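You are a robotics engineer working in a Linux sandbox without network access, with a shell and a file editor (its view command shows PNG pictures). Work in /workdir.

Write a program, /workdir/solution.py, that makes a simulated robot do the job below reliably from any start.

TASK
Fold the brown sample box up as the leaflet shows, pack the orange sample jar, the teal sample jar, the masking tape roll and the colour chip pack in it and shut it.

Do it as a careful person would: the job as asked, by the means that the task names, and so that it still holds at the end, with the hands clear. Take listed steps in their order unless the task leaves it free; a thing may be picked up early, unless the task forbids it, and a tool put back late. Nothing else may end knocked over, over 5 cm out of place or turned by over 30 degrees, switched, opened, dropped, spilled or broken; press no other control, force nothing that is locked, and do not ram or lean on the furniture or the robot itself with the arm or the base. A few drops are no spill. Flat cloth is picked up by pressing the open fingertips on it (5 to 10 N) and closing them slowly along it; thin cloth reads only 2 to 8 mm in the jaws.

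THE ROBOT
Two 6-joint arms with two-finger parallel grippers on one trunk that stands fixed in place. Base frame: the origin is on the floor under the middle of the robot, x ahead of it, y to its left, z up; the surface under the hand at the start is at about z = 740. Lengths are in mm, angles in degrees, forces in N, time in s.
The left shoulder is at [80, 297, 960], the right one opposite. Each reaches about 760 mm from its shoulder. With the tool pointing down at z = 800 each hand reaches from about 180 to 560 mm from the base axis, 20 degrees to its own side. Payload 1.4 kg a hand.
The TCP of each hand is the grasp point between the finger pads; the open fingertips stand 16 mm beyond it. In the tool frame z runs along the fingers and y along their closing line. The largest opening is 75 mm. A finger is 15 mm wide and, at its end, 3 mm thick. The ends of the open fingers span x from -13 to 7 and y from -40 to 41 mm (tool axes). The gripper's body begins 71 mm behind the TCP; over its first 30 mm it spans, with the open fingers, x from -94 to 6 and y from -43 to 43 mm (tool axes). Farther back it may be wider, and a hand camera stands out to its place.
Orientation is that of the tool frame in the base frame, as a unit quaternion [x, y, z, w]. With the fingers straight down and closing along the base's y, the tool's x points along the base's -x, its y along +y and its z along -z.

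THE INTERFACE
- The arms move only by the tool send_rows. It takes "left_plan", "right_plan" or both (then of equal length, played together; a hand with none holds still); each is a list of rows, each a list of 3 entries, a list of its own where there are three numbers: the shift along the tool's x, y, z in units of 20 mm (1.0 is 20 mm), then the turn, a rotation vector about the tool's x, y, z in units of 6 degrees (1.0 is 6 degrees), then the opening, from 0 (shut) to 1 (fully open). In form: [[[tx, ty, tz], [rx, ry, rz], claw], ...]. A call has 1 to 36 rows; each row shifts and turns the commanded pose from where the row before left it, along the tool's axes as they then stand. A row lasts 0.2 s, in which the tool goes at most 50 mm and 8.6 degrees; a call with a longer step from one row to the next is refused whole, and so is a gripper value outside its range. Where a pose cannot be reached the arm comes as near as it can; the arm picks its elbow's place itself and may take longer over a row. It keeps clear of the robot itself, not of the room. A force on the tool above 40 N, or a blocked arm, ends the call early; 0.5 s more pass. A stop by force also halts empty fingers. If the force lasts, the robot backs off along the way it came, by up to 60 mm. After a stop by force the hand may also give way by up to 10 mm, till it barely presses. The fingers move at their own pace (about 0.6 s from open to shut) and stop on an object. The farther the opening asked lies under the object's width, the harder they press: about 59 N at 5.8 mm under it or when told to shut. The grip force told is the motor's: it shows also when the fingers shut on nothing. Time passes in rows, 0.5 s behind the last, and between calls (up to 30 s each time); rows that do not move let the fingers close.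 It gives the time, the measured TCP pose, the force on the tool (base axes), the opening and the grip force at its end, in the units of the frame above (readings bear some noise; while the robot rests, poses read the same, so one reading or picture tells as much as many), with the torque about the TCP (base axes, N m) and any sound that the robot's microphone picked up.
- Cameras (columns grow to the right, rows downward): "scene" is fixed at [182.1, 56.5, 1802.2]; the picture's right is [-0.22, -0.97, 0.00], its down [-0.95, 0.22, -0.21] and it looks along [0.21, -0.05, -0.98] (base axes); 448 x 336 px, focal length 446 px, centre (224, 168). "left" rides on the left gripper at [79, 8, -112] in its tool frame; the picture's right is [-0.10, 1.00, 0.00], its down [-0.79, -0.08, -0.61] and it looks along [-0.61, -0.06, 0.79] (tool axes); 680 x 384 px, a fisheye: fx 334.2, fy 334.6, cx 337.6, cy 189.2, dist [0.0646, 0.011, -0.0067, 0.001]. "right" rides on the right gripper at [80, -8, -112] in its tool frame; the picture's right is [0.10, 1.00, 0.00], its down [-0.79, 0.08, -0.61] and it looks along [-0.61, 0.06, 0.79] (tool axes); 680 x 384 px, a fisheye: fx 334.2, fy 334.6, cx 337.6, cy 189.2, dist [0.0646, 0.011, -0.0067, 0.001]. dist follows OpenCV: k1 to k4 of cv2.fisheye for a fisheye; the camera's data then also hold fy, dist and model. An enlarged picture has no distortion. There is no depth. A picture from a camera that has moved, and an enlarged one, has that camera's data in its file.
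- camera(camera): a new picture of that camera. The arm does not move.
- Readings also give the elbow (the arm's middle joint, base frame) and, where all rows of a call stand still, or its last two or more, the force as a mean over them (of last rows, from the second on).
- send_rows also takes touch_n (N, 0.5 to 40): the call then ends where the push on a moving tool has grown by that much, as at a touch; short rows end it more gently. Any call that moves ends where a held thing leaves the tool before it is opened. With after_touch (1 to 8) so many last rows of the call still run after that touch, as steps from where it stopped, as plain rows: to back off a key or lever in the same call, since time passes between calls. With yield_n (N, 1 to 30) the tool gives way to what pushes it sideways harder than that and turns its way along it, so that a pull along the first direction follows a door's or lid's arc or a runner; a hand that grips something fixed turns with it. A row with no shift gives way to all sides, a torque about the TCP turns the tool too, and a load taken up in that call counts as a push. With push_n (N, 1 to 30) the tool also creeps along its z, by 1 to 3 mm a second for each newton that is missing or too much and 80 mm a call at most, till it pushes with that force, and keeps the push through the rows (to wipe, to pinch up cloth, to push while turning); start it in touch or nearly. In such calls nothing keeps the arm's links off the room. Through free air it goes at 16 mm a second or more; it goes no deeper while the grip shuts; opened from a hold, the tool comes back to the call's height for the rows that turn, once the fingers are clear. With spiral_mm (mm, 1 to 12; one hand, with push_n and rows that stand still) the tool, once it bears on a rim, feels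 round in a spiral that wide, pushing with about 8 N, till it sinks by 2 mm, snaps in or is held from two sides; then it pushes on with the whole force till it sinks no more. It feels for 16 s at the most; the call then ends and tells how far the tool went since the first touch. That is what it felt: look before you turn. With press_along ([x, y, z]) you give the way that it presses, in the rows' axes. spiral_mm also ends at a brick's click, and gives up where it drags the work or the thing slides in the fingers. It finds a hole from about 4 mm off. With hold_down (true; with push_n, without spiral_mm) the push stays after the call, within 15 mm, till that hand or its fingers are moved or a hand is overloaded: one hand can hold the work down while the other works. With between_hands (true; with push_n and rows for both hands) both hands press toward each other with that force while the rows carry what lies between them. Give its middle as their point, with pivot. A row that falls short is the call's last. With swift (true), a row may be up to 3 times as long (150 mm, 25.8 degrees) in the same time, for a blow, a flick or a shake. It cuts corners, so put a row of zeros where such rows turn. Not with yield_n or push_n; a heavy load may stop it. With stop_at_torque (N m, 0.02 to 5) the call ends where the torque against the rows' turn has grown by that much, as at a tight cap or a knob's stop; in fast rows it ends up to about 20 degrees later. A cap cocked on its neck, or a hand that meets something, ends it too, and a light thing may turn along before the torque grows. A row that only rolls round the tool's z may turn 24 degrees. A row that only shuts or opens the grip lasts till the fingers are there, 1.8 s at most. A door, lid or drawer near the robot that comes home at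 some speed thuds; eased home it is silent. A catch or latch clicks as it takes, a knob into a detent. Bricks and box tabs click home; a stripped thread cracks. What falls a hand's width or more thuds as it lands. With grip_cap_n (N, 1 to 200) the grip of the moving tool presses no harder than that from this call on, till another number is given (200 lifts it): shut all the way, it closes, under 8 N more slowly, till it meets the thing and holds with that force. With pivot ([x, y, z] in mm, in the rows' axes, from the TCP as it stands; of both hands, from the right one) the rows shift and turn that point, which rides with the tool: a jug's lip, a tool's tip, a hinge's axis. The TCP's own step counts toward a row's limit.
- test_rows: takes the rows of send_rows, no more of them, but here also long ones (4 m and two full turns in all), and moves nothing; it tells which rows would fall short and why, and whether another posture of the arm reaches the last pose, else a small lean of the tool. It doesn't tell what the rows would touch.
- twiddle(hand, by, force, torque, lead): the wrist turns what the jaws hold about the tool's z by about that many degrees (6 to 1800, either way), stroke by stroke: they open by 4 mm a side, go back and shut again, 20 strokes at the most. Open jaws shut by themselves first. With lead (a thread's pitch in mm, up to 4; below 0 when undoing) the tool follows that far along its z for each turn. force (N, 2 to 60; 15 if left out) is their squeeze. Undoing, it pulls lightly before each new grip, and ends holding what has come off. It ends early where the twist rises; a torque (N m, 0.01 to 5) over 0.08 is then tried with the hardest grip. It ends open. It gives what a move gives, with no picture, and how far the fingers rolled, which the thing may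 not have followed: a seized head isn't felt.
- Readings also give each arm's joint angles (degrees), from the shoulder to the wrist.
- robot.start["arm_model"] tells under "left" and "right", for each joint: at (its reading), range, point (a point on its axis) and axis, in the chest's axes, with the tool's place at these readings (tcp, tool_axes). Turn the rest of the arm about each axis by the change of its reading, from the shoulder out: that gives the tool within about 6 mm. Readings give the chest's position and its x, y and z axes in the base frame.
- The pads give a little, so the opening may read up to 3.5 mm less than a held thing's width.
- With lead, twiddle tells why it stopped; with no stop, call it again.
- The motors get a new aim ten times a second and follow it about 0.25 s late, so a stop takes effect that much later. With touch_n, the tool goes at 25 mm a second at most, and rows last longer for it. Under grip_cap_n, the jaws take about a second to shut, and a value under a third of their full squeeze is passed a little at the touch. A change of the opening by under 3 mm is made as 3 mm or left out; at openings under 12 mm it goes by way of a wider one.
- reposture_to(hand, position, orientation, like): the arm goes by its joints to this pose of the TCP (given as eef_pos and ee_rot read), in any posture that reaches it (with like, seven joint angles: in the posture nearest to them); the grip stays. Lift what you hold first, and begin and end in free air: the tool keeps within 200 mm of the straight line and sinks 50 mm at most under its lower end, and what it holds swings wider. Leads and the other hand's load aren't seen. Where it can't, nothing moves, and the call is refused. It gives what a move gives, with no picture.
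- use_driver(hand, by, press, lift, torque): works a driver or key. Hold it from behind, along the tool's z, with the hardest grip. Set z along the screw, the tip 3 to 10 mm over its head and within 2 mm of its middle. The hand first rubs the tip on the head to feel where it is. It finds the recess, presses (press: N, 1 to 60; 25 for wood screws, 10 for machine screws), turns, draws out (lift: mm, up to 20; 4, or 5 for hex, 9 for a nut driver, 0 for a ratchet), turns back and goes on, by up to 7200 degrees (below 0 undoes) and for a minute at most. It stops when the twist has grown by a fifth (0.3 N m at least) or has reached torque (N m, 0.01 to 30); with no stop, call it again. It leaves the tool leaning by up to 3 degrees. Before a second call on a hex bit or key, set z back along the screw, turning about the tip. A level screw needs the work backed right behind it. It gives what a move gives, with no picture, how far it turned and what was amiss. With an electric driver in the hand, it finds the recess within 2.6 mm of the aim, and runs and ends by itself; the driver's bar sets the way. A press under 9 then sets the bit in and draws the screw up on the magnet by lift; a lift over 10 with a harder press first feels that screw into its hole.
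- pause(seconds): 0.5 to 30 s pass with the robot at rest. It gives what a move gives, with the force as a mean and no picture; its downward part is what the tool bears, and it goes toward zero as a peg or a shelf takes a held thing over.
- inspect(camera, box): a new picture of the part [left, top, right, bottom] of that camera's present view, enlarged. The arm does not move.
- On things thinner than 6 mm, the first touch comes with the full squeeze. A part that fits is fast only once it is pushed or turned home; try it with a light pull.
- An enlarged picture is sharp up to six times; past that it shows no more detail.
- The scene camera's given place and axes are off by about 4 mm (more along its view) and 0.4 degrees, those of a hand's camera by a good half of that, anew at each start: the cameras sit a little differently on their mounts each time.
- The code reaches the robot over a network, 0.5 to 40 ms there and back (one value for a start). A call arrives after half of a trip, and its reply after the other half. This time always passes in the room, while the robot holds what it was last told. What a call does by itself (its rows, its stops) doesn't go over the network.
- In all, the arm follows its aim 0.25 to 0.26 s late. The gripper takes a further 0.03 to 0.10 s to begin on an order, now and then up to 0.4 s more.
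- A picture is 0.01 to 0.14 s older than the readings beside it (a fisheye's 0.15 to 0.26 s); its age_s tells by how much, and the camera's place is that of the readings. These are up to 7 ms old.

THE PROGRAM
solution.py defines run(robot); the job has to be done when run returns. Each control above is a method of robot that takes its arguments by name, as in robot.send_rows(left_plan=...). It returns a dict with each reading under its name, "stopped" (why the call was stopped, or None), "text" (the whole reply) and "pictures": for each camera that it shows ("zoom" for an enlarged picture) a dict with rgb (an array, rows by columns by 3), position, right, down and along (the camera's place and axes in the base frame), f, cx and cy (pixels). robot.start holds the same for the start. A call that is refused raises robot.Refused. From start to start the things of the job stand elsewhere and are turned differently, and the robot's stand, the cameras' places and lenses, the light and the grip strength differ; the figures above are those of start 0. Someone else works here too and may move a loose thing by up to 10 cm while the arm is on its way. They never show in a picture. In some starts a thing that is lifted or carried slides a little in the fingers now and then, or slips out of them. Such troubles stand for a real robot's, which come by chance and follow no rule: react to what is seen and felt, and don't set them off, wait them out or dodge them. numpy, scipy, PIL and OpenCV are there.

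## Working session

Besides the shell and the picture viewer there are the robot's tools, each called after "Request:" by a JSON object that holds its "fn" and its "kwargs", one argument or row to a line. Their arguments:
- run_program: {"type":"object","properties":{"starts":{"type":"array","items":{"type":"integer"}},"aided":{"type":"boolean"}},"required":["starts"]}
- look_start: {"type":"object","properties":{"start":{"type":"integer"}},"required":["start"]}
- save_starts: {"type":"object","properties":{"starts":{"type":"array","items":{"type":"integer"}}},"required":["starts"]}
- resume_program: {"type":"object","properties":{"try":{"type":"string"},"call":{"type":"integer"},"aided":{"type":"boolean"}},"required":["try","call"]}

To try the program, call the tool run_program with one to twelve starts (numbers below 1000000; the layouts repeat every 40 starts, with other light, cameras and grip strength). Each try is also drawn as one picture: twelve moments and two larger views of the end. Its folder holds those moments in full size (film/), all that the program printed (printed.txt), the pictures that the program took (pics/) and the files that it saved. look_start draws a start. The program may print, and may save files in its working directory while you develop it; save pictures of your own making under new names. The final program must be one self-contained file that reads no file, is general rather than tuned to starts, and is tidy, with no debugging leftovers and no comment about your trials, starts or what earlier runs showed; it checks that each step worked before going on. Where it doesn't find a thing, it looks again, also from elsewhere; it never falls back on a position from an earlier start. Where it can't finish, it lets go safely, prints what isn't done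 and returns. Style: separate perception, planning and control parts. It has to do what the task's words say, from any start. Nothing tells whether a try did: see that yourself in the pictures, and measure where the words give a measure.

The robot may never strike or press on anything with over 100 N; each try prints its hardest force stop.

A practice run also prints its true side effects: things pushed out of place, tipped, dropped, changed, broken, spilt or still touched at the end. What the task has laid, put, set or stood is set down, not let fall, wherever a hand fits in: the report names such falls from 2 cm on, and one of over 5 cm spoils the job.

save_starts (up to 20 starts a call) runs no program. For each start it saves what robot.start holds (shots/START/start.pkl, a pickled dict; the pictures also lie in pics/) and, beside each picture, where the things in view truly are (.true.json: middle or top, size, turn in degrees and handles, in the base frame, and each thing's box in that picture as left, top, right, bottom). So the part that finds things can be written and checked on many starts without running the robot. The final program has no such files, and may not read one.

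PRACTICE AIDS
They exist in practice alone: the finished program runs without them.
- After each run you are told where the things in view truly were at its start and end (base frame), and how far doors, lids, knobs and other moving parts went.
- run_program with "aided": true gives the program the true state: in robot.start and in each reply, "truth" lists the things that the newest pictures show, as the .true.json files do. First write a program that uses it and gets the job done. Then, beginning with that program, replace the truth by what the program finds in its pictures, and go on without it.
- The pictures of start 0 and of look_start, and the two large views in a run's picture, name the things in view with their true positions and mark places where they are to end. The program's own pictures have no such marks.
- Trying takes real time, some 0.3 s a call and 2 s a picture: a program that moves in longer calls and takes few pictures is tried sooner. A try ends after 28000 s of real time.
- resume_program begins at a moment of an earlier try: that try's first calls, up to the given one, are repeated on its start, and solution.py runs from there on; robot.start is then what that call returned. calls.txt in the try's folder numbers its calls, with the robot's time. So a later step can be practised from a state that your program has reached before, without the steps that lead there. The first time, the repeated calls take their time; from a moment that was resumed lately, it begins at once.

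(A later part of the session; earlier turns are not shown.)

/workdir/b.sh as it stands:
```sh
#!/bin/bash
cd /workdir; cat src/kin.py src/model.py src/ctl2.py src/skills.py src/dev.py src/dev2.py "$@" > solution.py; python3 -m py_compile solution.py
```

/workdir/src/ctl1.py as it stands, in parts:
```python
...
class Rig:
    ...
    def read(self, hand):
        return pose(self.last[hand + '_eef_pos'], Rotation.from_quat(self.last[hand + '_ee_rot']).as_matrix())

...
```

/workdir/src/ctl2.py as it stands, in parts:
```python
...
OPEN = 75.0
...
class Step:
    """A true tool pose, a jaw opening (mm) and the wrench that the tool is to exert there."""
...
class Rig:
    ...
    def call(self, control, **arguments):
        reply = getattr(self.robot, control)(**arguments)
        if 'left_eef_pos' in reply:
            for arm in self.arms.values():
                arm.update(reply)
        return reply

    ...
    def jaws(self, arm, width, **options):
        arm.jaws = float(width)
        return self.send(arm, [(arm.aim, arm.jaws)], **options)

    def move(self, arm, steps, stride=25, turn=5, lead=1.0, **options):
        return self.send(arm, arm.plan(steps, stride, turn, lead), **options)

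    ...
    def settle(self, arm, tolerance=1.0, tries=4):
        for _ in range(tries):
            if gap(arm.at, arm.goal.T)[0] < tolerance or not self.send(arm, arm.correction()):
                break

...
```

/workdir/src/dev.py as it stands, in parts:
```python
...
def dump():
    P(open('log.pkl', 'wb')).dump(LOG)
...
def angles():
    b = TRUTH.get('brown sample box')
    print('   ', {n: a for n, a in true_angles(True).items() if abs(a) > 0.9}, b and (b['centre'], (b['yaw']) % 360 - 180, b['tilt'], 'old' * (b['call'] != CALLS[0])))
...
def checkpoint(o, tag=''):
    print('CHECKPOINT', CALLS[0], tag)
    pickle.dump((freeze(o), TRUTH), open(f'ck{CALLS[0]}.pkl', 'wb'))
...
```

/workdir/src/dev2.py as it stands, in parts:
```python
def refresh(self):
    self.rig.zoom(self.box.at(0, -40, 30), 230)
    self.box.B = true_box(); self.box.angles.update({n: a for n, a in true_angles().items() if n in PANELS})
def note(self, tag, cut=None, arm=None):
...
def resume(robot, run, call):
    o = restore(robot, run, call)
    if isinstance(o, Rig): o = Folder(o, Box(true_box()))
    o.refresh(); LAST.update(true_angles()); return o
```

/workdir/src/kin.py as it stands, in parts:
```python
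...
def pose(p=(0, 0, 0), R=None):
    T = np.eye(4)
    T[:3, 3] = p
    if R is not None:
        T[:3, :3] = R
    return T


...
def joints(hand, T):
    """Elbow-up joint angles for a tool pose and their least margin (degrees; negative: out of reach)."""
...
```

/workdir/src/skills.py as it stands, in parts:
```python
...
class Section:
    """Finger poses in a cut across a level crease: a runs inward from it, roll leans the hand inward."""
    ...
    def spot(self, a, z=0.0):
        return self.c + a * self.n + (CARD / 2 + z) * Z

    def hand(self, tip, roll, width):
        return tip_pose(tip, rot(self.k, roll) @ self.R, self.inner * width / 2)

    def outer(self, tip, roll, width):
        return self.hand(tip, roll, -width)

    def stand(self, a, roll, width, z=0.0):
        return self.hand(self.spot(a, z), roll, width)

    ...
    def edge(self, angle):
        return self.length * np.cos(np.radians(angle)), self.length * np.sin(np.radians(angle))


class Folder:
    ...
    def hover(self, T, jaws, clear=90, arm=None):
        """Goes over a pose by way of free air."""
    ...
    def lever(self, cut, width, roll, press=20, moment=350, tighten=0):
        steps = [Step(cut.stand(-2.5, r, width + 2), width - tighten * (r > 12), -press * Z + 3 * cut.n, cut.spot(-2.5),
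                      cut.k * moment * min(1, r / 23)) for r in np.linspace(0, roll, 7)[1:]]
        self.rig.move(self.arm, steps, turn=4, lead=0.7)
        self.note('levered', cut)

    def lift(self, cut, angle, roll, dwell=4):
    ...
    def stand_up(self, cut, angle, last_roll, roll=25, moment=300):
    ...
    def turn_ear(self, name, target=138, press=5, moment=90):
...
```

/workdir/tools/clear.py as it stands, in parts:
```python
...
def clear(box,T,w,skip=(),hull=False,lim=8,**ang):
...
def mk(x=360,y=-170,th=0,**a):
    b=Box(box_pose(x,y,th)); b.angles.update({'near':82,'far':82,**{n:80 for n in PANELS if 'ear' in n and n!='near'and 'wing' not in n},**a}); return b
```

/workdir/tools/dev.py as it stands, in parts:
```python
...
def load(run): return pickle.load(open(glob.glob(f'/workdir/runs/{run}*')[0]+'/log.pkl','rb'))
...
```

```bash
cd /workdir && ls runs | tail -8 && ls runs/035* && cat runs/035*/printed.txt | cut -c1-260 && cat tools/clear.py && cat tools/cat.py && cat tools/dev.py
```

```text
028_start17
029_start17
030_start17
031_start17
032_start17
033_start17
034_start17
035_start17
calls.txt
ck390.pkl
ck421.pkl
ck423.pkl
film
film.png
log.pkl
pics
printed.txt
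solution.py
389 pinned off [-1.7 -4.8 -2.7] rot [-1.7  0.4  0. ] w 0.0 g 42 F [ 0. -0. 20.] {} [362.0, -165.0, 741.0] -7.0  
CHECKPOINT 390 
397 behind a -129.1 z 7.4 roll -45.1 w 0.0 g 39 F [-0.  0.  1.] {} [362.0, -165.0, 741.0] -7.0  
399 roll a -97.5 z 26.2 roll -44.2 w 0.0 g 39 F [-0.  6. -1.] {'top': 5.4, 'inner': 31.9} [362.0, -165.0, 741.0] -7.0  
401 roll a -47.8 z 61.8 roll -46.4 w 0.0 g 40 F [-0.  0. -3.] {'top': -0.9, 'inner': 19.9} [362.0, -165.0, 741.0] -7.0  
403 roll a -10.9 z 82.8 roll -43.7 w 49.8 g 0 F [-4.  3.  2.] {} [362.0, -165.0, 741.0] -7.0  
405 roll a 28.6 z 72.3 roll -35.4 w 49.8 g 0 F [-4.  4.  1.] {} [362.0, -165.0, 741.0] -7.0  
407 roll a 34.0 z 55.5 roll -24.6 w 46.7 g 0 F [-5.  5. -0.] {} [362.0, -165.0, 741.0] -7.0  
409 roll a 31.6 z 30.3 roll -12.6 w 43.7 g 0 F [-5.  5. -1.] {} [362.0, -165.0, 741.0] -7.0  
411 roll a 30.9 z 9.2 roll -2.3 w 38.8 g 0 F [-7.  8.  0.] {} [362.0, -165.0, 741.0] -7.0  
413 roll a 33.8 z -6.5 roll 1.9 w 35.7 g 0 F [-5.  6.  0.] {} [362.0, -165.0, 741.0] -7.0  
415 roll a 35.8 z -7.4 roll 1.4 w 35.7 g 0 F [ 6. -6.  8.] {} [362.0, -165.0, 741.0] -7.0  
417 roll a 32.3 z -5.2 roll -0.4 w 23.6 g 0 F [ 2. -7.  0.] {} [362.0, -165.0, 741.0] -7.0  
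419 roll a 16.5 z -5.1 roll -0.0 w 11.8 g 1 F [ 6. -8.  0.] {} [362.0, -165.0, 741.0] -7.0  
421 squeezed a 10.4 z -4.9 roll -0.0 w 0.0 g 44 F [ 6. -8. -0.] {} [362.0, -165.0, 741.0] -7.0  
CHECKPOINT 421 
423 opened a 16.8 z -5.1 roll 0.8 w 25.1 g 0 F [ 6. -7. -0.] {} [362.0, -165.0, 741.0] -7.0  
CHECKPOINT 423 
exec(open('/workdir/tools/dev.py').read()); exec(open('/workdir/src/ctl2.py').read()); exec(open('/workdir/src/skills.py').read())
np.set_printoptions(precision=1,suppress=True,linewidth=200)
def cloud(w, hull=False):
    parts={}
    S=np.arange(0,81,2.)
    xm=np.interp(S,[0,70],[-6,-98]) if hull else np.interp(S,[0,20,40,54,64,70],[-6,-23,-40,-58,-78,-98])
    for sg,n in ((1,'f+'),(-1,'f-')):
        p=[]
        for s,x0 in zip(S,xm):
            t=min(3+0.3*s,24)
            for x in np.linspace(x0,7,int((7-x0)/3)+2):
                for y in np.linspace(0,t,int(t/3)+2): p.append((x,sg*(w/2+y),16-s))
        parts[n]=np.array(p)
    g=lambda *r: np.stack(np.meshgrid(*[np.linspace(a,b,int(abs(b-a)/4)+2) for a,b in r]),-1).reshape(-1,3)
    parts['body']=np.r_[g((-96,6),(-43,43),(-66,-88)),g((-73,-15),(-29,29),(-88,-200))]
    parts['cam']=np.r_[g((72,100),(-20,20),(-107,-138)),g((-15,72),(-8,8),(-120,-128))]
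    return parts
_c={}
def pdist(P,outline,pts):
    q=apply(inv(P),pts); o=np.array(outline,float); a,b=o,np.roll(o,-1,0); d=b-a
    t=np.clip(((q[:,None,:2]-a)*d).sum(-1)/(d*d).sum(-1),0,1); e=np.linalg.norm(q[:,None,:2]-a-t[...,None]*d,axis=-1).min(1)
    r=q[:,None,:2]-a; cr=d[:,0]*r[...,1]-d[:,1]*r[...,0]; inside=(cr>=0).all(1)|(cr<=0).all(1)
    h=np.abs(q[:,2])-1.5
    return np.where(inside,h,np.hypot(e,np.maximum(h,0)))
def clear(box,T,w,skip=(),hull=False,lim=8,**ang):
    key=(round(w),hull)
    if key not in _c: _c[key]=cloud(w,hull)
    out={}
    for n,P in box.poses(**ang).items():
        if n in skip: continue
        for pn,p in _c[key].items():
            d=pdist(P,PANELS[n][3],apply(T,p)).min()
            if d<lim: out[n+'/'+pn]=round(float(d),1)
    return out
def mk(x=360,y=-170,th=0,**a):
    b=Box(box_pose(x,y,th)); b.angles.update({'near':82,'far':82,**{n:80 for n in PANELS if 'ear' in n and n!='near'and 'wing' not in n},**a}); return b
import sys,cv2,numpy as np
# usage: cat.py out cols scale files...
out=sys.argv[1]; cols=int(sys.argv[2]); sc=float(sys.argv[3]); ims=[cv2.imread(f) for f in sys.argv[4:]]
ims=[cv2.resize(i,None,fx=sc,fy=sc,interpolation=cv2.INTER_CUBIC if sc>1 else cv2.INTER_AREA) for i in ims]
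H=max(i.shape[0] for i in ims);W=max(i.shape[1] for i in ims)
o=[]
for i,f in zip(ims,sys.argv[4:]):
    c=np.zeros((H,W,3),np.uint8); c[:i.shape[0],:i.shape[1]]=i; cv2.putText(c,f.split('/')[-1][:-4],(4,14),0,0.5,(0,255,255),1); o.append(c)
while len(o)%cols: o.append(o[0]*0)
cv2.imwrite(out,np.vstack([np.hstack(o[i:i+cols]) for i in range(0,len(o),cols)]))
import pickle,sys,glob
exec(open('/workdir/src/kin.py').read()); exec(open('/workdir/src/model.py').read())
np.set_printoptions(precision=2,suppress=True,linewidth=200)
from scipy.optimize import least_squares
from scipy import ndimage
def load(run): return pickle.load(open(glob.glob(f'/workdir/runs/{run}*')[0]+'/log.pkl','rb'))
def tcp(st,h): return pose(st[h+'_eef_pos'],Rotation.from_quat(st[h+'_ee_rot']).as_matrix())
def trueB(r):
    b=[t for t in r['truth'] if t['name']=='brown sample box'][0]
    return box_pose(b['centre'][0],b['centre'][1],b['yaw']-180)
def draw(view,B,angles,T=None,im=None,col=(0,255,0)):
    im=view.rgb[:,:,::-1].copy() if im is None else im
    for n,P in panel_poses(B,angles).items():
        o=np.array(PANELS[n][3]);o=np.c_[o,np.full(len(o),1.5)]
        pts=np.concatenate([np.linspace(a,b,8) for a,b in zip(o,np.roll(o,-1,0))])
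        px=view.project(apply(P,pts),T)
        cv2.polylines(im,[np.clip(px*16,-1e6,1e6).astype(np.int32)],True,col,1,cv2.LINE_AA,4)
    return im
def grid(ims,cols,out='/workdir/tmp/a.png',sc=1):
    ims=[cv2.resize(i,None,fx=sc,fy=sc,interpolation=cv2.INTER_AREA if sc<1 else cv2.INTER_CUBIC) for i in ims]
    H=max(i.shape[0] for i in ims);W=max(i.shape[1] for i in ims)
    o=[cv2.copyMakeBorder(i,0,H-i.shape[0],0,W-i.shape[1],0) for i in ims]
    while len(o)%cols:o.append(o[0]*0)
    cv2.imwrite(out,np.vstack([np.hstack(o[i:i+cols]) for i in range(0,len(o),cols)]))
```

View /workdir/start0/pics/000_scene.png

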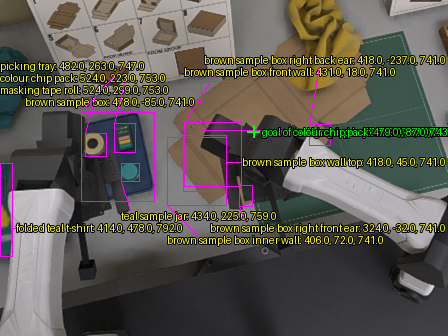

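```bash
cd /workdir && cat > exp/e24.py <<'EOF'

def knee(front, fold, r):
    t = np.radians([front, front + fold / 2, front + fold])
    return np.array([-np.cos(t), np.sin(t)]) @ [53, 6.8, r]

def raise_front(self, cut):
    rig, arm = self.rig, self.rig.arms['left']
    def under(a, z, roll, width, inward=0, up=0):
        tip = cut.spot(a, z)
        return Step(cut.outer(tip, roll, width), width, inward * cut.n + up * Z, tip)
    self.hover(under(-122, 40, -42, 36).T, 36, arm=arm)
    rig.move(arm, [under(-122, 2, -42, 36)])
    rig.settle(arm, 1.5)
    self.note('behind', cut, arm=arm)
    rig.move(arm, [under(-97, 2, -42, 36, 1)], stride=10)
    self.note('under', cut, arm=arm)
    rig.move(arm, [under(-88, 20, -42, 24, 2, 2), under(*knee(8, 40, 33), -42, 0, 2, 2)], stride=10, grip_cap_n=200)
    rig.jaws(arm, 0)
    self.note('clamped', cut, arm=arm)
    for group in (((20, 35), (40, 25)), ((60, 18), (75, 12), (88, 8))):
        rig.move(arm, [under(*knee(f, p, 33), f + p - 90, 0, 3 * np.sin(np.radians(f)), 3 * np.cos(np.radians(f))) for f, p in group], stride=12)
        self.note('raised', cut, arm=arm)
    rig.call('pause', seconds=8)
    rig.move(arm, [under(*knee(f, p, 33), f + p - 90, 0) for f, p in ((70, 12), (52, 15))], stride=12)
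    rig.jaws(arm, 40)
    rig.move(arm, [arm.goal.T @ pose([0, 0, -40])])
    self.note('free', cut, arm=arm)

def push_over(self, cut):
    rig, arm = self.rig, self.rig.arms['left']
    def step(a, z, roll, width, inward=0, up=0):
        tip = cut.spot(a, z)
        return Step(cut.hand(tip, roll, width), width, inward * cut.n + up * Z, tip)
    rig.move(arm, [step(-90, 125, -35, 55), step(-75, 70, -45, 55)])
    rig.settle(arm, 1.5)
    self.note('behind', cut, arm=arm)
    for group in ([step(-45, 72, -45, 55, 1), step(-5, 80, -45, 55, 3)], [step(20, 77, -45, 55, 4, -2)], [step(35, 63, -32, 45, 5, -5)],
                  [step(35, 50, -15, 40, 5, -7)], [step(35, 38, -3, 38, 4, -9)], [step(34, 25, 0, 37, 3, -10)], [step(33, 13, 0, 36, 2, -10)],
                  [step(22, 12, 0, 24, 1, -5)], [step(10, 12, 0, 12, 0, -4)]):
        rig.move(arm, group, stride=10, turn=4, grip_cap_n=200)
        self.note('roll', cut, arm=arm)
    rig.jaws(arm, 0)
    self.note('squeezed', cut, arm=arm)
    checkpoint(self)
    rig.jaws(arm, 25)
    self.note('opened', cut, arm=arm)

def run(robot):
    f = resume(robot,'035',390); box=f.box
    try:
        cut = Section(box,'front',53,-15,-1)
        raise_front(f, cut); checkpoint(f)
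        push_over(f, cut); checkpoint(f)
    except Failure as e: print(e)
    finally: dump()
EOF
./b.sh exp/e24.py
```

```text
(no output)
```

Request:
{"fn": "resume_program", "kwargs": {
  "try": "035_start17",
  "call": 390,
  "aided": true
}}

```text
start 17: the program ran to its end; ended at 708 s after 18 calls; force stops 0; side effects: sample box is still touched; sample box inner is still touched; picture: runs/036_start17/film.png
truly, at the start (base frame, mm): brown sample box middle [404.0, -114.0, 741.0], turned -171.0 degrees; orange sample jar middle [305.0, 228.0, 759.0], turned -87.0 degrees; brown sample box inside top [404.0, -115.0, 743.0], turned -171.0 degrees; teal sample jar middle [309.0, 152.0, 759.0], turned -87.0 degrees; masking tape roll middle [395.0, 231.0, 753.0], turned -177.0 degrees; colour chip pack middle [399.0, 155.0, 753.0], turned -87.0 degrees; brown sample box right front ear middle [270.0, -21.0, 741.0], turned to -0.0 degrees (shut 90.0, open 0.0); picking tray middle [355.0, 193.0, 747.0], turned -87.0 degrees; brown sample box right side middle [287.0, -132.0, 741.0], turned to -0.0 degrees (shut 90.0, open 0.0); brown sample box front wall middle [386.0, -2.0, 741.0], turned to -0.0 degrees (shut 90.0, open 0.0); brown sample box wall top middle [382.0, 28.0, 741.0], turned to 0.0 degrees (shut 90.0, open 0.0); brown sample box inner wall middle [377.0, 57.0, 741.0], turned to 0.0 degrees (shut 90.0, open 0.0); folded teal t-shirt middle [364.0, 478.0, 792.0], turned -90.0 degrees; brown sample box right back ear middle [305.0, -243.0, 741.0], turned to 0.0 degrees (shut 90.0, open 0.0); folded teal t-shirt middle [377.0, 477.0, 771.0], turned -89.0 degrees; folded teal t-shirt middle [368.0, 480.0, 750.0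], turned -91.0 degrees
truly, at the end (base frame, mm): brown sample box middle [362.0, -165.0, 744.0], turned 173.0 degrees; orange sample jar middle [305.0, 228.0, 759.0], turned -87.0 degrees; brown sample box inside top [362.0, -167.0, 745.0], turned 173.0 degrees; teal sample jar middle [309.0, 152.0, 759.0], turned -87.0 degrees; masking tape roll middle [395.0, 231.0, 753.0], turned -177.0 degrees; colour chip pack middle [399.0, 155.0, 753.0], turned -87.0 degrees; brown sample box inner wall middle [380.0, -25.0, 810.0], turned to 19.6 degrees (shut 90.0, open 0.0); brown sample box wall top middle [379.0, -38.0, 784.0], turned to 2.5 degrees (shut 90.0, open 0.0); brown sample box right back ear middle [285.0, -245.0, 772.0], turned to 80.4 degrees (shut 90.0, open 0.0); brown sample box back wall middle [348.0, -277.0, 741.0], turned to 1.4 degrees (shut 90.0, open 0.0); brown sample box front wall middle [376.0, -60.0, 764.0], turned to 41.1 degrees (shut 90.0, open 0.0); brown sample box right front ear middle [307.0, -69.0, 776.0], turned to 77.6 degrees (shut 90.0, open 0.0); brown sample box left back ear middle [419.0, -264.0, 773.0], turned to 75.8 degrees (shut 90.0, open 0.0); brown sample box right side middle [268.0, -154.0, 770.0], turned to 82.0 degrees (shut 90.0, open 0.0); brown sample box left front ear middle [441.0, -88.0, 778.0], turned to 81.3 degrees (shut 90.0, open 0.0); brown sample box left side middle [458.0, -178.0, 770.0], turned to 78.2 degrees (shut 90.0, open 0.0)
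truly, parts that move: brown sample box right front ear turns from 90 (shut) to 0 (open) degrees: -0 at the start, -0 to 77.6 on the way, 77.6 at the end; brown sample box right side turns from 90 (shut) to 0 (open) degrees: -0 at the start, -0 to 82.7 on the way, 82 at the end; brown sample box front wall turns from 90 (shut) to 0 (open) degrees: -0 at the start, -0 to 41.1 on the way, 41.1 at the end; brown sample box wall top turns from 90 (shut) to 0 (open) degrees: 0 at the start, -0.2 to 5.8 on the way, 2.5 at the end; brown sample box inner wall turns from 90 (shut) to 0 (open) degrees: 0 at the start, 0 to 27.3 on the way, 19.6 at the end; brown sample box right back ear turns from 90 (shut) to 0 (open) degrees: 0 at the start, 0 to 80.4 on the way, 80.4 at the end; brown sample box left back ear turns from 90 (shut) to 0 (open) degrees: 75.8 at the start, 75.8 to 75.8 on the way, 75.8 at the end; brown sample box left side turns from 90 (shut) to 0 (open) degrees: 78.2 at the start, 78.2 to 78.2 on the way, 78.2 at the end
401 behind a -95.3 z 25.0 roll -42.1 w 36.1 g 0 F [-1.  0. -2.] {} [362.0, -165.0, 741.0] -7.0  
403 under a -71.4 z 28.5 roll -42.3 w 36.1 g 1 F [-4.  3.  2.] {'front': 1.9, 'top': 1.4, 'inner': 21.5} [362.0, -165.0, 741.0] -7.0  
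406 clamped a -77.2 z 33.7 roll -42.7 w 2.3 g 57 F [ 1.  0. -6.] {'front': 14.2, 'top': 5.8, 'inner': 27.3} [362.0, -165.0, 742.0] -7.0  
408 raised a -53.5 z 68.8 roll -26.0 w 2.3 g 57 F [-1.  2. -4.] {'near': 82.0, 'back': 1.4, 'front': 41.1, 'top': 2.5, 'inner': 19.6} [362.0, -165.0, 744.0] -7.0 1 
the left arm cannot reach [357. -81. 851.] [50. 76. 14. 95. 94. 43.]
```

```bash
cd /workdir && cat > tools/layouts.py <<'EOF'
import json,glob,numpy as np
def layout(n):
    o={}
    for f in glob.glob(f'/workdir/shots/{n}/pics/*.true.json'):
        d=json.load(open(f)); d=d if isinstance(d,list) else d.get('things',d)
        for t in d: o[t['name']]=t
    return o
if __name__=='__main__':
    for n in range(40):
        o=layout(n); b=o['brown sample box']; t=o.get('picking tray'); s=o.get('folded teal t-shirt')
        items=[o[k]['centre'] for k in o if 'jar' in k and 'goal' not in k or k in('masking tape roll','colour chip pack')]
        print(n,'box',b['centre'][:2],round(b['yaw']%360-180),'tray',t and (t['centre'][:2],t['yaw']),'edge',s and round((s['centre'][0]-217-47)/50)*50+47,'min item y',min(i[1] for i in items),len(items))
    print(o.keys()); print(o['picking tray'])
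EOF
python3 tools/layouts.py; cat tools/tops.py
```

```text
0 box [478.0, -85.0] 25 tray ([482.0, 263.0], -90.0) edge 197 min item y 223.0 4
1 box [389.0, -294.0] 19 tray None edge 197 min item y -14.0 4
2 box [454.0, -108.0] -6 tray ([473.0, 209.0], -94.0) edge 297 min item y 167.0 4
3 box [326.0, -279.0] -3 tray ([335.0, 110.0], -92.0) edge None min item y 68.0 4
4 box [468.0, -188.0] -4 tray ([419.0, 177.0], -95.0) edge 247 min item y 134.0 4
5 box [521.0, -169.0] -13 tray None edge 347 min item y 156.0 4
6 box [419.0, -106.0] 6 tray ([376.0, 213.0], -76.0) edge None min item y 164.0 4
7 box [455.0, -166.0] 18 tray None edge 297 min item y 165.0 4
8 box [350.0, -208.0] 26 tray ([370.0, 141.0], -79.0) edge 197 min item y 94.0 4
9 box [432.0, -161.0] 20 tray None edge 297 min item y 148.0 4
10 box [484.0, -261.0] 19 tray ([535.0, 49.0], -96.0) edge None min item y 5.0 4
11 box [372.0, -251.0] 3 tray ([402.0, 78.0], -86.0) edge 197 min item y 36.0 4
12 box [488.0, -213.0] 5 tray None edge 347 min item y 117.0 4
13 box [294.0, -129.0] 7 tray ([360.0, 178.0], -86.0) edge None min item y 136.0 4
14 box [449.0, -163.0] 21 tray None edge 247 min item y 114.0 4
15 box [446.0, -169.0] -7 tray None edge 297 min item y 66.0 4
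16 box [423.0, -177.0] 13 tray ([430.0, 182.0], -100.0) edge 197 min item y 136.0 4
17 box [404.0, -114.0] 9 tray ([355.0, 193.0], -87.0) edge 147 min item y 152.0 4
18 box [348.0, -145.0] 29 tray ([400.0, 170.0], -87.0) edge None min item y 130.0 4
19 box [432.0, -148.0] -1 tray None edge 197 min item y 135.0 4
20 box [290.0, -302.0] 21 tray None edge 147 min item y -24.0 4
21 box [396.0, -242.0] -23 tray None edge 197 min item y 55.0 4
22 box [435.0, -171.0] -14 tray None edge 247 min item y 132.0 4
23 box [381.0, -243.0] 16 tray None edge 197 min item y 33.0 4
24 box [518.0, -185.0] -3 tray ([478.0, 132.0], -84.0) edge 297 min item y 89.0 4
25 box [427.0, -257.0] 3 tray ([383.0, 85.0], -85.0) edge 197 min item y 43.0 4
26 box [404.0, -240.0] -8 tray None edge 247 min item y 17.0 4
27 box [437.0, -205.0] 7 tray ([418.0, 120.0], -68.0) edge 247 min item y 67.0 4
28 box [358.0, -108.0] 5 tray ([419.0, 188.0], -103.0) edge 147 min item y 140.0 4
29 box [472.0, -229.0] 15 tray ([496.0, 88.0], -102.0) edge 297 min item y 40.0 4
30 box [528.0, -240.0] -23 tray None edge 297 min item y 18.0 4
31 box [369.0, -204.0] 16 tray ([417.0, 111.0], -88.0) edge None min item y 71.0 4
32 box [399.0, -224.0] 6 tray None edge 197 min item y 40.0 4
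33 box [386.0, -114.0] 13 tray None edge 197 min item y 173.0 4
34 box [512.0, -189.0] -7 tray None edge 297 min item y 83.0 4
35 box [460.0, -199.0] 0 tray None edge 247 min item y 51.0 4
36 box [465.0, -118.0] 6 tray None edge 297 min item y 141.0 4
37 box [344.0, -171.0] 34 tray ([404.0, 142.0], -86.0) edge None min item y 101.0 4
38 box [419.0, -127.0] -9 tray ([425.0, 218.0], -79.0) edge 247 min item y 172.0 4
39 box [379.0, -160.0] 3 tray ([461.0, 186.0], -104.0) edge 247 min item y 137.0 4
dict_keys(['brown sample box', 'orange sample jar', 'brown sample box inside', 'teal sample jar', 'masking tape roll', 'colour chip pack', 'brown sample box right front ear', 'brown sample box right side', 'brown sample box front wall', 'brown sample box wall top', 'brown sample box inner wall', 'picking tray', 'folded teal t-shirt', 'brown sample box right back ear', 'brown sample box back wall'])
{'name': 'picking tray', 'centre': [461.0, 186.0, 747.0], 'size': [170.0, 200.0, 14.0], 'yaw': -104.0, 'tilt': 0, 'foot_top_z': [740.0, 754.0], 'box': [250, 55, 400, 204]}
exec(open('/workdir/tools/dev.py').read())
import json
ims=[]
S=0.36
xx,yy=np.meshgrid(np.arange(900,100,-1/S),np.arange(450,-850,-1/S),indexing='ij')
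P=np.stack([xx,yy,0*xx+741],-1)
for s in map(int,sys.argv[1:]):
    st=pickle.load(open(f'/workdir/shots/{s}/start.pkl','rb'))
    im=np.zeros(xx.shape+(3,),np.uint8)
    for c in ('left','right','scene'):
        v=View(st['pictures'][c]);p=v.project(P).astype('f');H,W=v.rgb.shape[:2]
        m=(p[...,0]>0)&(p[...,0]<W-1)&(p[...,1]>0)&(p[...,1]<H-1)&(apply(inv(v.T),P)[...,2]>50)
        im[m]=cv2.remap(v.rgb,p[...,0],p[...,1],cv2.INTER_LINEAR)[m]
    im=im[:,:,::-1].copy()
    for x in (200,400,600,800):
        for y in (200,0,-200,-400,-600,-800): cv2.drawMarker(im,(int((450-y)*S),int((900-x)*S)),(0,0,255),0,5)
    cv2.putText(im,str(s),(5,15),0,0.5,(0,255,255));ims.append(im)
grid(ims,4)
```

```bash
cd /workdir && python3 tools/tops.py 1 5 10 20 26 30 12 17 && python3 -c "
import cv2; print(cv2.imread('/workdir/tmp/a.png').shape)"
```

```text
(576, 1872, 3)
```

View /workdir/tmp/a.png

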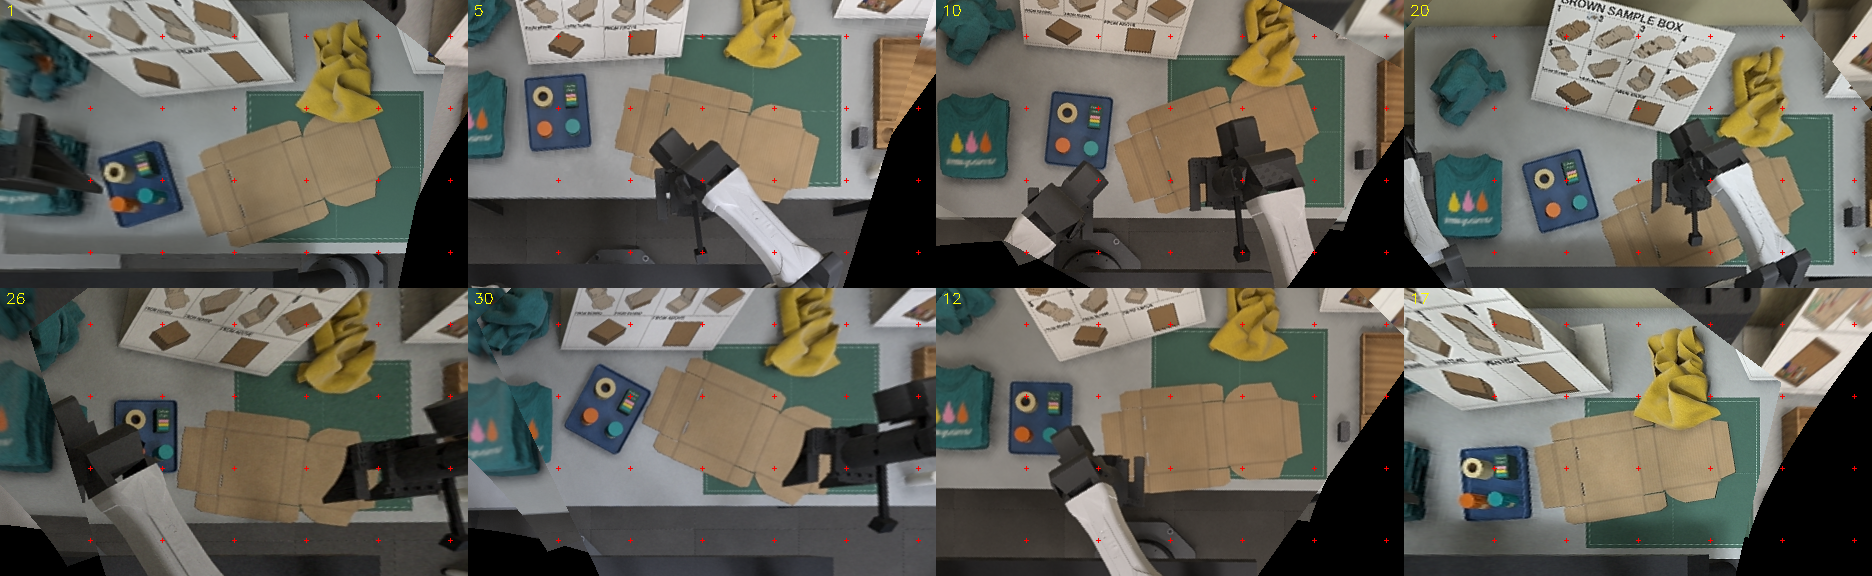

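```bash
cd /workdir && cat runs/034*/printed.txt | cut -c1-230; cat exp/e22.py; ls runs/034*
```

```text
270 seated a -1.0 z -1.5 roll -2.3 w 49.8 g 11 F [-0.  2. 16.] {'inner': 0.8} [354.0, -161.0, 742.0] 0.0  
272 levered a 3.1 z 0.0 roll 39.9 w 46.0 g 14 F [-1.  1. 21.] {'top': 3.0, 'inner': 40.6} [354.0, -164.0, 742.0] 0.0  
275 free a 2.4 z 53.5 roll 1.2 w 74.9 g 0 F [-4. -4.  1.] {'top': -0.2, 'inner': 19.7} [354.0, -164.0, 742.0] 0.0  
288 turned off [-1.5 -0.1 -2.3] rot [-0.1  0.2  0.4] w 1.9 g 57 F [2. 3. 1.] {'near front ear': 132.0} [345.0, -175.0, 742.0] -5.0  
293 free off [5.1 4.2 4.3] rot [ 1.1 -1.1  0. ] w 36.1 g 0 F [ 1. -1. -1.] {'near': 82.0, 'near front ear': 77.0} [346.0, -176.0, 742.0] -7.0  
309 turned off [-2.6 -2.  -8.6] rot [-0.9  0.8 -0.3] w 1.9 g 57 F [4. 3. 1.] {'far': 79.8, 'far front ear': 52.8} [347.0, -185.0, 742.0] -2.0  
314 free off [ 1.8  4.2 -1.4] rot [ 0.3 -0.4  0.1] w 36.1 g 0 F [ 2.  1. -2.] {'far front ear': 24.6} [353.0, -178.0, 742.0] -3.0  
330 turned off [-0.4  0.4 -0.1] rot [-0.1  0.1 -0.8] w 2.3 g 57 F [-7. -2.  1.] {'far front ear': 136.0} [355.0, -181.0, 742.0] -1.0  
335 free off [ 3.3  0.5 -2.9] rot [ 0.2 -0.5  0.1] w 36.1 g 0 F [ 0.  0. -1.] {'far front ear': 81.4} [356.0, -184.0, 742.0] -2.0  
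351 turned off [-1.1 -0.6  0.9] rot [-0.   0.5 -0.2] w 1.9 g 57 F [2. 2. 4.] {'near back ear': 135.1} [352.0, -180.0, 741.0] 0.0  
356 free off [7.9 1.3 2.6] rot [ 0.3 -1.5  0. ] w 36.1 g 0 F [ 1.  0. -2.] {'near back ear': 80.5} [352.0, -179.0, 742.0] 0.0  
370 turned off [-0.3  0.3 -0.3] rot [0.5 0.4 0.3] w 2.3 g 57 F [-2. -1.  1.] {'far back ear': 130.9} [363.0, -165.0, 742.0] -7.0  
375 free off [ 6.1  1.  -0.1] rot [ 0.5 -0.9 -0. ] w 36.1 g 0 F [ 1.  1. -2.] {'far back ear': 75.8} [363.0, -165.0, 742.0] -7.0  
CHECKPOINT 376 
392 seated a -0.9 z -2.1 roll -2.5 w 46.0 g 17 F [-1.  0. 17.] {'inner': 20.6} [363.0, -166.0, 742.0] -7.0  
394 levered a 1.9 z 1.6 roll 20.5 w 41.4 g 3 F [ 2.  3. 16.] {'top': 1.5, 'inner': 45.0} [361.0, -170.0, 742.0] -8.0  
396 clamped a 4.2 z 33.4 roll 24.4 w 1.9 g 57 F [4. 4. 1.] {'near back ear': 79.5, 'top': 10.4, 'inner': 103.7, 'far front ear': 80.2} [372.0, -155.0, 742.0] -5.0  
399 over a 22.7 z 23.6 roll 45.9 w 1.9 g 57 F [-0. -1.  8.] {'top': 9.2, 'inner': 126.7} [368.0, -161.0, 742.0] -6.0  
403 free a 7.7 z 78.1 roll -8.7 w 45.2 g 0 F [ 1.  0. -1.] {'top': 1.7, 'inner': 74.8} [370.0, -161.0, 742.0] -7.0  
415 pinned off [-1.7 -6.1 -2.6] rot [-2.1  0.5  0.2] w 0.0 g 44 F [ 1.  0. 19.] {} [370.0, -161.0, 741.0] -7.0  
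CHECKPOINT 416 
426 behind off [-1.   0.1 -0.5] rot [-0.   0.3  0.2] w 74.9 g 0 F [ 0. -0. -1.] {} [370.0, -162.0, 741.0] -7.0  
428 front 10 off [-3.5 -8.7  4.9] rot [-1.3  0.6 -0.5] w 74.9 g 0 F [ 1.  2. -2.] {'front': 3.5, 'top': 5.8, 'inner': 104.8} [370.0, -162.0, 741.0] -7.0  
430 front 25 off [-4.2 -6.  -2. ] rot [-0.9  0.9 -0.5] w 74.9 g 0 F [ 1.  2. -4.] {'front': 6.6, 'top': 6.8, 'inner': 107.3} [370.0, -162.0, 741.0] -7.0  
432 front 50 off [ -8.8 -11.7   1. ] rot [-1.5  1.1 -1.1] w 74.9 g 0 F [ 1. -0. -3.] {'front': -0.0, 'top': 2.0, 'inner': 75.1} [370.0, -162.0, 741.0] -7.0  
434 front 75 off [ -7.6 -16.9  12.9] rot [-3.4  0.1 -1.8] w 74.9 g 0 F [-4.  4.  1.] {} [370.0, -162.0, 741.0] -7.0  
437 free off [ 2.   0.7 -4.9] rot [0.4 0.1 0.3] w 74.9 g 0 F [ 5. -3. -2.] {} [370.0, -162.0, 741.0] -7.0  
CHECKPOINT 438 

def run(robot):
    f = resume(robot,'028',253); box=f.box
    try:
        cut=lambda: Section(box,'inner',51.8,-15,-1)
        tot=lambda: box.angles['top']+box.angles['inner']
        f.lift(cut(),0,42); f.refresh()
        for n in ('near front ear','far front ear','near back ear','far back ear'):
            for _ in range(3):
                if box.angles[n]<65: f.turn_ear(n); f.refresh()
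        checkpoint(f)
        f.stand_up(cut(),tot(),45,roll=22); f.refresh(); 
        assert tot()>50
        f.pin(); f.refresh(); checkpoint(f)
        f.raise_front(Section(box,'front',53,-15,-1),tot()); f.refresh(); checkpoint(f)
    except Failure as e: print(e)
    finally: dump()
calls.txt
ck376.pkl
ck416.pkl
ck438.pkl
film
film.png
log.pkl
pics
printed.txt
solution.py
```

```bash
cd /workdir && cat > tmp/c1.py <<'EOF'
exec(open('/workdir/tools/clear.py').read())
b=mk(top=20)
for pitch in (0,-15,15):
  for along in (-25,-15,0):
    cut=Section(b,'top',58.6,along,-1,pitch)
    print('top',pitch,along,[(r,min(list(clear(b,cut.stand(-2.5,r,52),52,skip=('base','front','top','inner'),top=20+r).values())+[9])) for r in (15,18,22,26,30)])
b=mk(top=80)
for pitch in (0,-15,15):
  for along in (-30,-22,-15):
    cut=Section(b,'front',54,along,-1,pitch)
    print('front',pitch,along,[(r,min(list(clear(b,cut.stand(-2.5,r,54),54,skip=('base','front','top','inner'),front=max(r,0)).values())+[9])) for r in (-2,15,30,45,60)], [round(joints('right',cut.stand(-2.5,r,54))[1]) for r in (0,30,60)])
EOF
python3 tmp/c1.py
```

```text
top 0 -25 [(15, 9), (18, 7.1), (22, 2.0), (26, -1.5), (30, -1.5)]
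top 0 -15 [(15, 9), (18, 7.1), (22, 2.0), (26, -1.4), (30, -1.5)]
top 0 0 [(15, 9), (18, 7.1), (22, 2.0), (26, -1.4), (30, -1.5)]
top -15 -25 [(15, 9), (18, 5.7), (22, 1.5), (26, -1.4), (30, -1.5)]
top -15 -15 [(15, 9), (18, 5.7), (22, 1.5), (26, -1.5), (30, -1.5)]
top -15 0 [(15, 9), (18, 5.8), (22, 1.5), (26, -1.5), (30, -1.5)]
top 15 -25 [(15, 9), (18, 6.4), (22, 1.8), (26, -1.5), (30, -1.4)]
top 15 -15 [(15, 9), (18, 7.0), (22, 2.4), (26, -1.0), (30, -1.3)]
top 15 0 [(15, 9), (18, 9), (22, 7.0), (26, 2.4), (30, -1.3)]
front 0 -30 [(-2, 1.8), (15, 4.9), (30, 7.0), (45, 9), (60, 9)] [49, 55, 31]
front 0 -22 [(-2, 4.9), (15, 7.0), (30, 9), (45, 9), (60, 9)] [48, 58, 30]
front 0 -15 [(-2, 2.2), (15, 9), (30, 9), (45, 9), (60, 9)] [48, 59, 30]
front -15 -30 [(-2, -1.5), (15, 3.4), (30, 7.2), (45, 6.4), (60, 3.9)] [31, 51, 27]
front -15 -22 [(-2, -1.5), (15, 3.0), (30, 1.4), (45, -1.5), (60, -1.5)] [29, 50, 27]
front -15 -15 [(-2, -1.5), (15, -1.5), (30, -1.5), (45, -1.5), (60, -1.5)] [28, 48, 27]
front 15 -30 [(-2, -0.8), (15, 4.4), (30, 6.4), (45, 9), (60, 9)] [61, 39, 29]
front 15 -22 [(-2, 0.8), (15, 5.9), (30, 9), (45, 9), (60, 9)] [62, 41, 31]
front 15 -15 [(-2, 3.4), (15, 9), (30, 9), (45, 9), (60, 9)] [64, 42, 32]
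```

```bash
cd /workdir && cat > exp/e25.py <<'EOF'

def run(robot):
    f = resume(robot,'028',253); box=f.box
    try:
        cut=lambda: Section(box,'top',58.6,-15,-1)
        tot=lambda: box.angles['top']+box.angles['inner']
        f.lift(cut(),0,44); f.refresh()
        note=Folder.note; Folder.note=lambda *a,**k: None
        for n in ('near front ear','far front ear','near back ear','far back ear'):
            for _ in range(3):
                if box.angles[n]<65: f.turn_ear(n); f.refresh()
        Folder.note=note; f.note('ears')
        checkpoint(f)
        f.stand_up(cut(),tot(),58,roll=20); f.refresh(); 
        checkpoint(f)
        assert tot()>50
        f.lift(Section(box,'front',55,-21,-1),0,56,dwell=10); f.refresh(); checkpoint(f)
    except Failure as e: print(e)
    finally: dump()
EOF
./b.sh exp/e25.py
```

```text
(no output)
```

Request:
{"fn": "resume_program", "kwargs": {
  "try": "028_start17",
  "call": 253,
  "aided": true
}}

```text
start 17: the program ran to its end; ended at 738 s after 146 calls; force stops 0; side effects: none; picture: runs/037_start17/film.png
truly, at the start (base frame, mm): brown sample box middle [404.0, -114.0, 741.0], turned -171.0 degrees; orange sample jar middle [305.0, 228.0, 759.0], turned -87.0 degrees; brown sample box inside top [404.0, -115.0, 743.0], turned -171.0 degrees; teal sample jar middle [309.0, 152.0, 759.0], turned -87.0 degrees; masking tape roll middle [395.0, 231.0, 753.0], turned -177.0 degrees; colour chip pack middle [399.0, 155.0, 753.0], turned -87.0 degrees; brown sample box right front ear middle [270.0, -21.0, 741.0], turned to -0.0 degrees (shut 90.0, open 0.0); picking tray middle [355.0, 193.0, 747.0], turned -87.0 degrees; brown sample box right side middle [287.0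, -132.0, 741.0], turned to -0.0 degrees (shut 90.0, open 0.0); brown sample box front wall middle [386.0, -2.0, 741.0], turned to -0.0 degrees (shut 90.0, open 0.0); brown sample box wall top middle [382.0, 28.0, 741.0], turned to 0.0 degrees (shut 90.0, open 0.0); brown sample box inner wall middle [377.0, 57.0, 741.0], turned to 0.0 degrees (shut 90.0, open 0.0); folded teal t-shirt middle [364.0, 478.0, 792.0], turned -90.0 degrees; brown sample box right back ear middle [305.0, -243.0, 741.0], turned to 0.0 degrees (shut 90.0, open 0.0); folded teal t-shirt middle [377.0, 477.0, 771.0], turned -89.0 degrees; folded teal t-shirt middle [368.0, 480.0, 750.0], turned -91.0 degrees
truly, at the end (base frame, mm): brown sample box middle [368.0, -184.0, 742.0], turned -180.0 degrees; orange sample jar middle [305.0, 228.0, 759.0], turned -87.0 degrees; brown sample box inside top [368.0, -186.0, 743.0], turned -180.0 degrees; teal sample jar middle [309.0, 152.0, 759.0], turned -87.0 degrees; masking tape roll middle [395.0, 231.0, 753.0], turned -177.0 degrees; colour chip pack middle [399.0, 155.0, 753.0], turned -87.0 degrees; brown sample box inner wall middle [367.0, -29.0, 766.0], turned to 71.1 degrees (shut 90.0, open 0.0); brown sample box right front ear middle [301.0, -95.0, 771.0], turned to 77.0 degrees (shut 90.0, open 0.0); brown sample box front wall middle [367.0, -71.0, 742.0], turned to 0.0 degrees (shut 90.0, open 0.0); brown sample box wall top middle [367.0, -41.0, 742.0], turned to -0.0 degrees (shut 90.0, open 0.0); brown sample box left front ear middle [436.0, -96.0, 773.0], turned to 79.8 degrees (shut 90.0, open 0.0); brown sample box right side middle [273.0, -185.0, 768.0], turned to 82.9 degrees (shut 90.0, open 0.0); picking tray middle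 [355.0, 193.0, 747.0], turned -87.0 degrees; brown sample box left side middle [464.0, -184.0, 768.0], turned to 78.8 degrees (shut 90.0, open 0.0); brown sample box right back ear middle [302.0, -273.0, 771.0], turned to 79.3 degrees (shut 90.0, open 0.0); brown sample box left back ear middle [436.0, -273.0, 773.0], turned to 79.1 degrees (shut 90.0, open 0.0)
truly, parts that move: brown sample box right front ear turns from 90 (shut) to 0 (open) degrees: -0 at the start, -0 to 133.1 on the way, 77 at the end; brown sample box right side turns from 90 (shut) to 0 (open) degrees: -0 at the start, -0 to 83 on the way, 82.9 at the end; brown sample box front wall turns from 90 (shut) to 0 (open) degrees: -0 at the start, -0.2 to 0.6 on the way, 0 at the end; brown sample box wall top turns from 90 (shut) to 0 (open) degrees: 0 at the start, -0.2 to 10.3 on the way, -0 at the end; brown sample box inner wall turns from 90 (shut) to 0 (open) degrees: 0 at the start, 0 to 139.6 on the way, 71.1 at the end; brown sample box right back ear turns from 90 (shut) to 0 (open) degrees: 0 at the start, -0.3 to 135.3 on the way, 79.3 at the end; brown sample box left side turns from 90 (shut) to 0 (open) degrees: 81.4 at the start, 78.8 to 81.4 on the way, 78.8 at the end; brown sample box left back ear turns from 90 (shut) to 0 (open) degrees: -1.1 at the start, -1.1 to 135 on the way, 79.1 at the end
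270 seated a -1.5 z -1.3 roll -2.1 w 55.5 g 11 F [-0.  2. 17.] {} [354.0, -162.0, 742.0] 0.0  
272 levered a 0.5 z -1.2 roll 42.6 w 50.9 g 2 F [-1.  2. 21.] {'top': 9.9, 'inner': 38.3} [354.0, -163.0, 742.0] 0.0  
275 free a 1.8 z 52.7 roll 1.3 w 74.9 g 0 F [-4. -5.  1.] {'top': 0.1, 'inner': 17.7} [355.0, -165.0, 742.0] 0.0  
360 ears off [ 3.2 -0.2  1.9] rot [ 0.1 -0.7  0. ] w 36.1 g 0 F [ 0.  1. -2.] {'near back ear': 80.2, 'near front ear': 77.5, 'far': 78.8, 'far back ear': 80.0, 'far front ear': 80.8} [364.0, -171.0, 742.0] 0.0  
CHECKPOINT 360 
371 seated a -2.5 z -2.0 roll -2.1 w 52.4 g 10 F [-2. -1. 16.] {} [364.0, -172.0, 742.0] 0.0  
373 levered a -1.0 z -1.2 roll 18.9 w 51.3 g 4 F [ 2.  4. 15.] {'top': 7.9, 'inner': 33.9} [364.0, -172.0, 742.0] 0.0  
375 clamped a 6.9 z 34.3 roll 21.2 w 1.9 g 57 F [ 4.  3. -0.] {'near back ear': 79.3, 'top': 10.3, 'inner': 100.1, 'far back ear': 79.1, 'far front ear': 79.9} [369.0, -172.0, 742.0] 1.0  
378 over a 34.8 z 16.8 roll 57.7 w 1.9 g 56 F [ 1. -1.  4.] {'top': 8.1, 'inner': 139.6} [366.0, -181.0, 742.0] 1.0  
382 free a 20.6 z 84.8 roll 0.1 w 45.6 g 0 F [ 0. -1.  0.] {'top': 1.7, 'inner': 82.9} [367.0, -181.0, 742.0] 0.0  
CHECKPOINT 383 
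393 seated a -9.7 z -1.8 roll -0.2 w 50.5 g 0 F [-1. -0. 17.] {'top': -0.0, 'inner': 71.1} [368.0, -177.0, 742.0] 0.0  
395 levered a -2.2 z -2.3 roll 54.0 w 45.2 g 0 F [ 0.  4. 20.] {} [368.0, -179.0, 742.0] 0.0  
398 free a 3.9 z 52.3 roll 1.2 w 74.9 g 0 F [-4. -4.  1.] {} [368.0, -184.0, 742.0] 0.0  
CHECKPOINT 399
```

```bash
cd /workdir
cat > exp/e26.py <<'EOF'

def hoist(self, cut, angle, roll, press=20, tighten=3.2):
    rig, arm, lean = self.rig, self.arm, -2.5
    self.hover(cut.stand(-9, lean, OPEN, 70), OPEN)
    rig.move(arm, [cut.stand(-9, lean, OPEN, 4 + 9 * np.tan(np.radians(angle))), cut.stand(5, lean, OPEN, 3)], stride=12)
    rig.settle(arm, 1.2)
    self.note('down', cut)
    at = cut.spot(-8 if angle < 4 else 3)
    width = cut.edge(angle - lean)[0] - 4.5
    wide = min(OPEN, width + 17)
    rig.move(arm, [Step(cut.stand(5, lean, wide), wide, -press * Z, at, dwell=1)], lead=0)
    rig.move(arm, [Step(cut.stand(-2.5, lean, width + 2), None, -press * Z + 2 * cut.n, at)], lead=0)
    rig.jaws(arm, width, grip_cap_n=200)
    self.note('seated', cut)
    self.lever(cut, width, roll, tighten=tighten)
    rig.call('pause', seconds=10)
    rig.move(arm, [Step(cut.stand(-2.5, 0.7 * roll, width + 12), width + 12, -5 * Z, cut.spot(-2.5), dwell=2),
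                   cut.stand(3, 0.5 * roll, OPEN, 10), Step(cut.stand(5, 15, OPEN, 40), OPEN), cut.stand(15, 15, OPEN, 95)], turn=4)
    self.note('free', cut)

def run(robot):
    f = resume(robot,'037',383); box=f.box
    try:
        hoist(f, Section(box,'front',61.3,-21,-1),0,56); f.refresh(); checkpoint(f)
    except Failure as e: print(e)
    finally: dump()
EOF
./b.sh exp/e26.py
```

```text
(no output)
```

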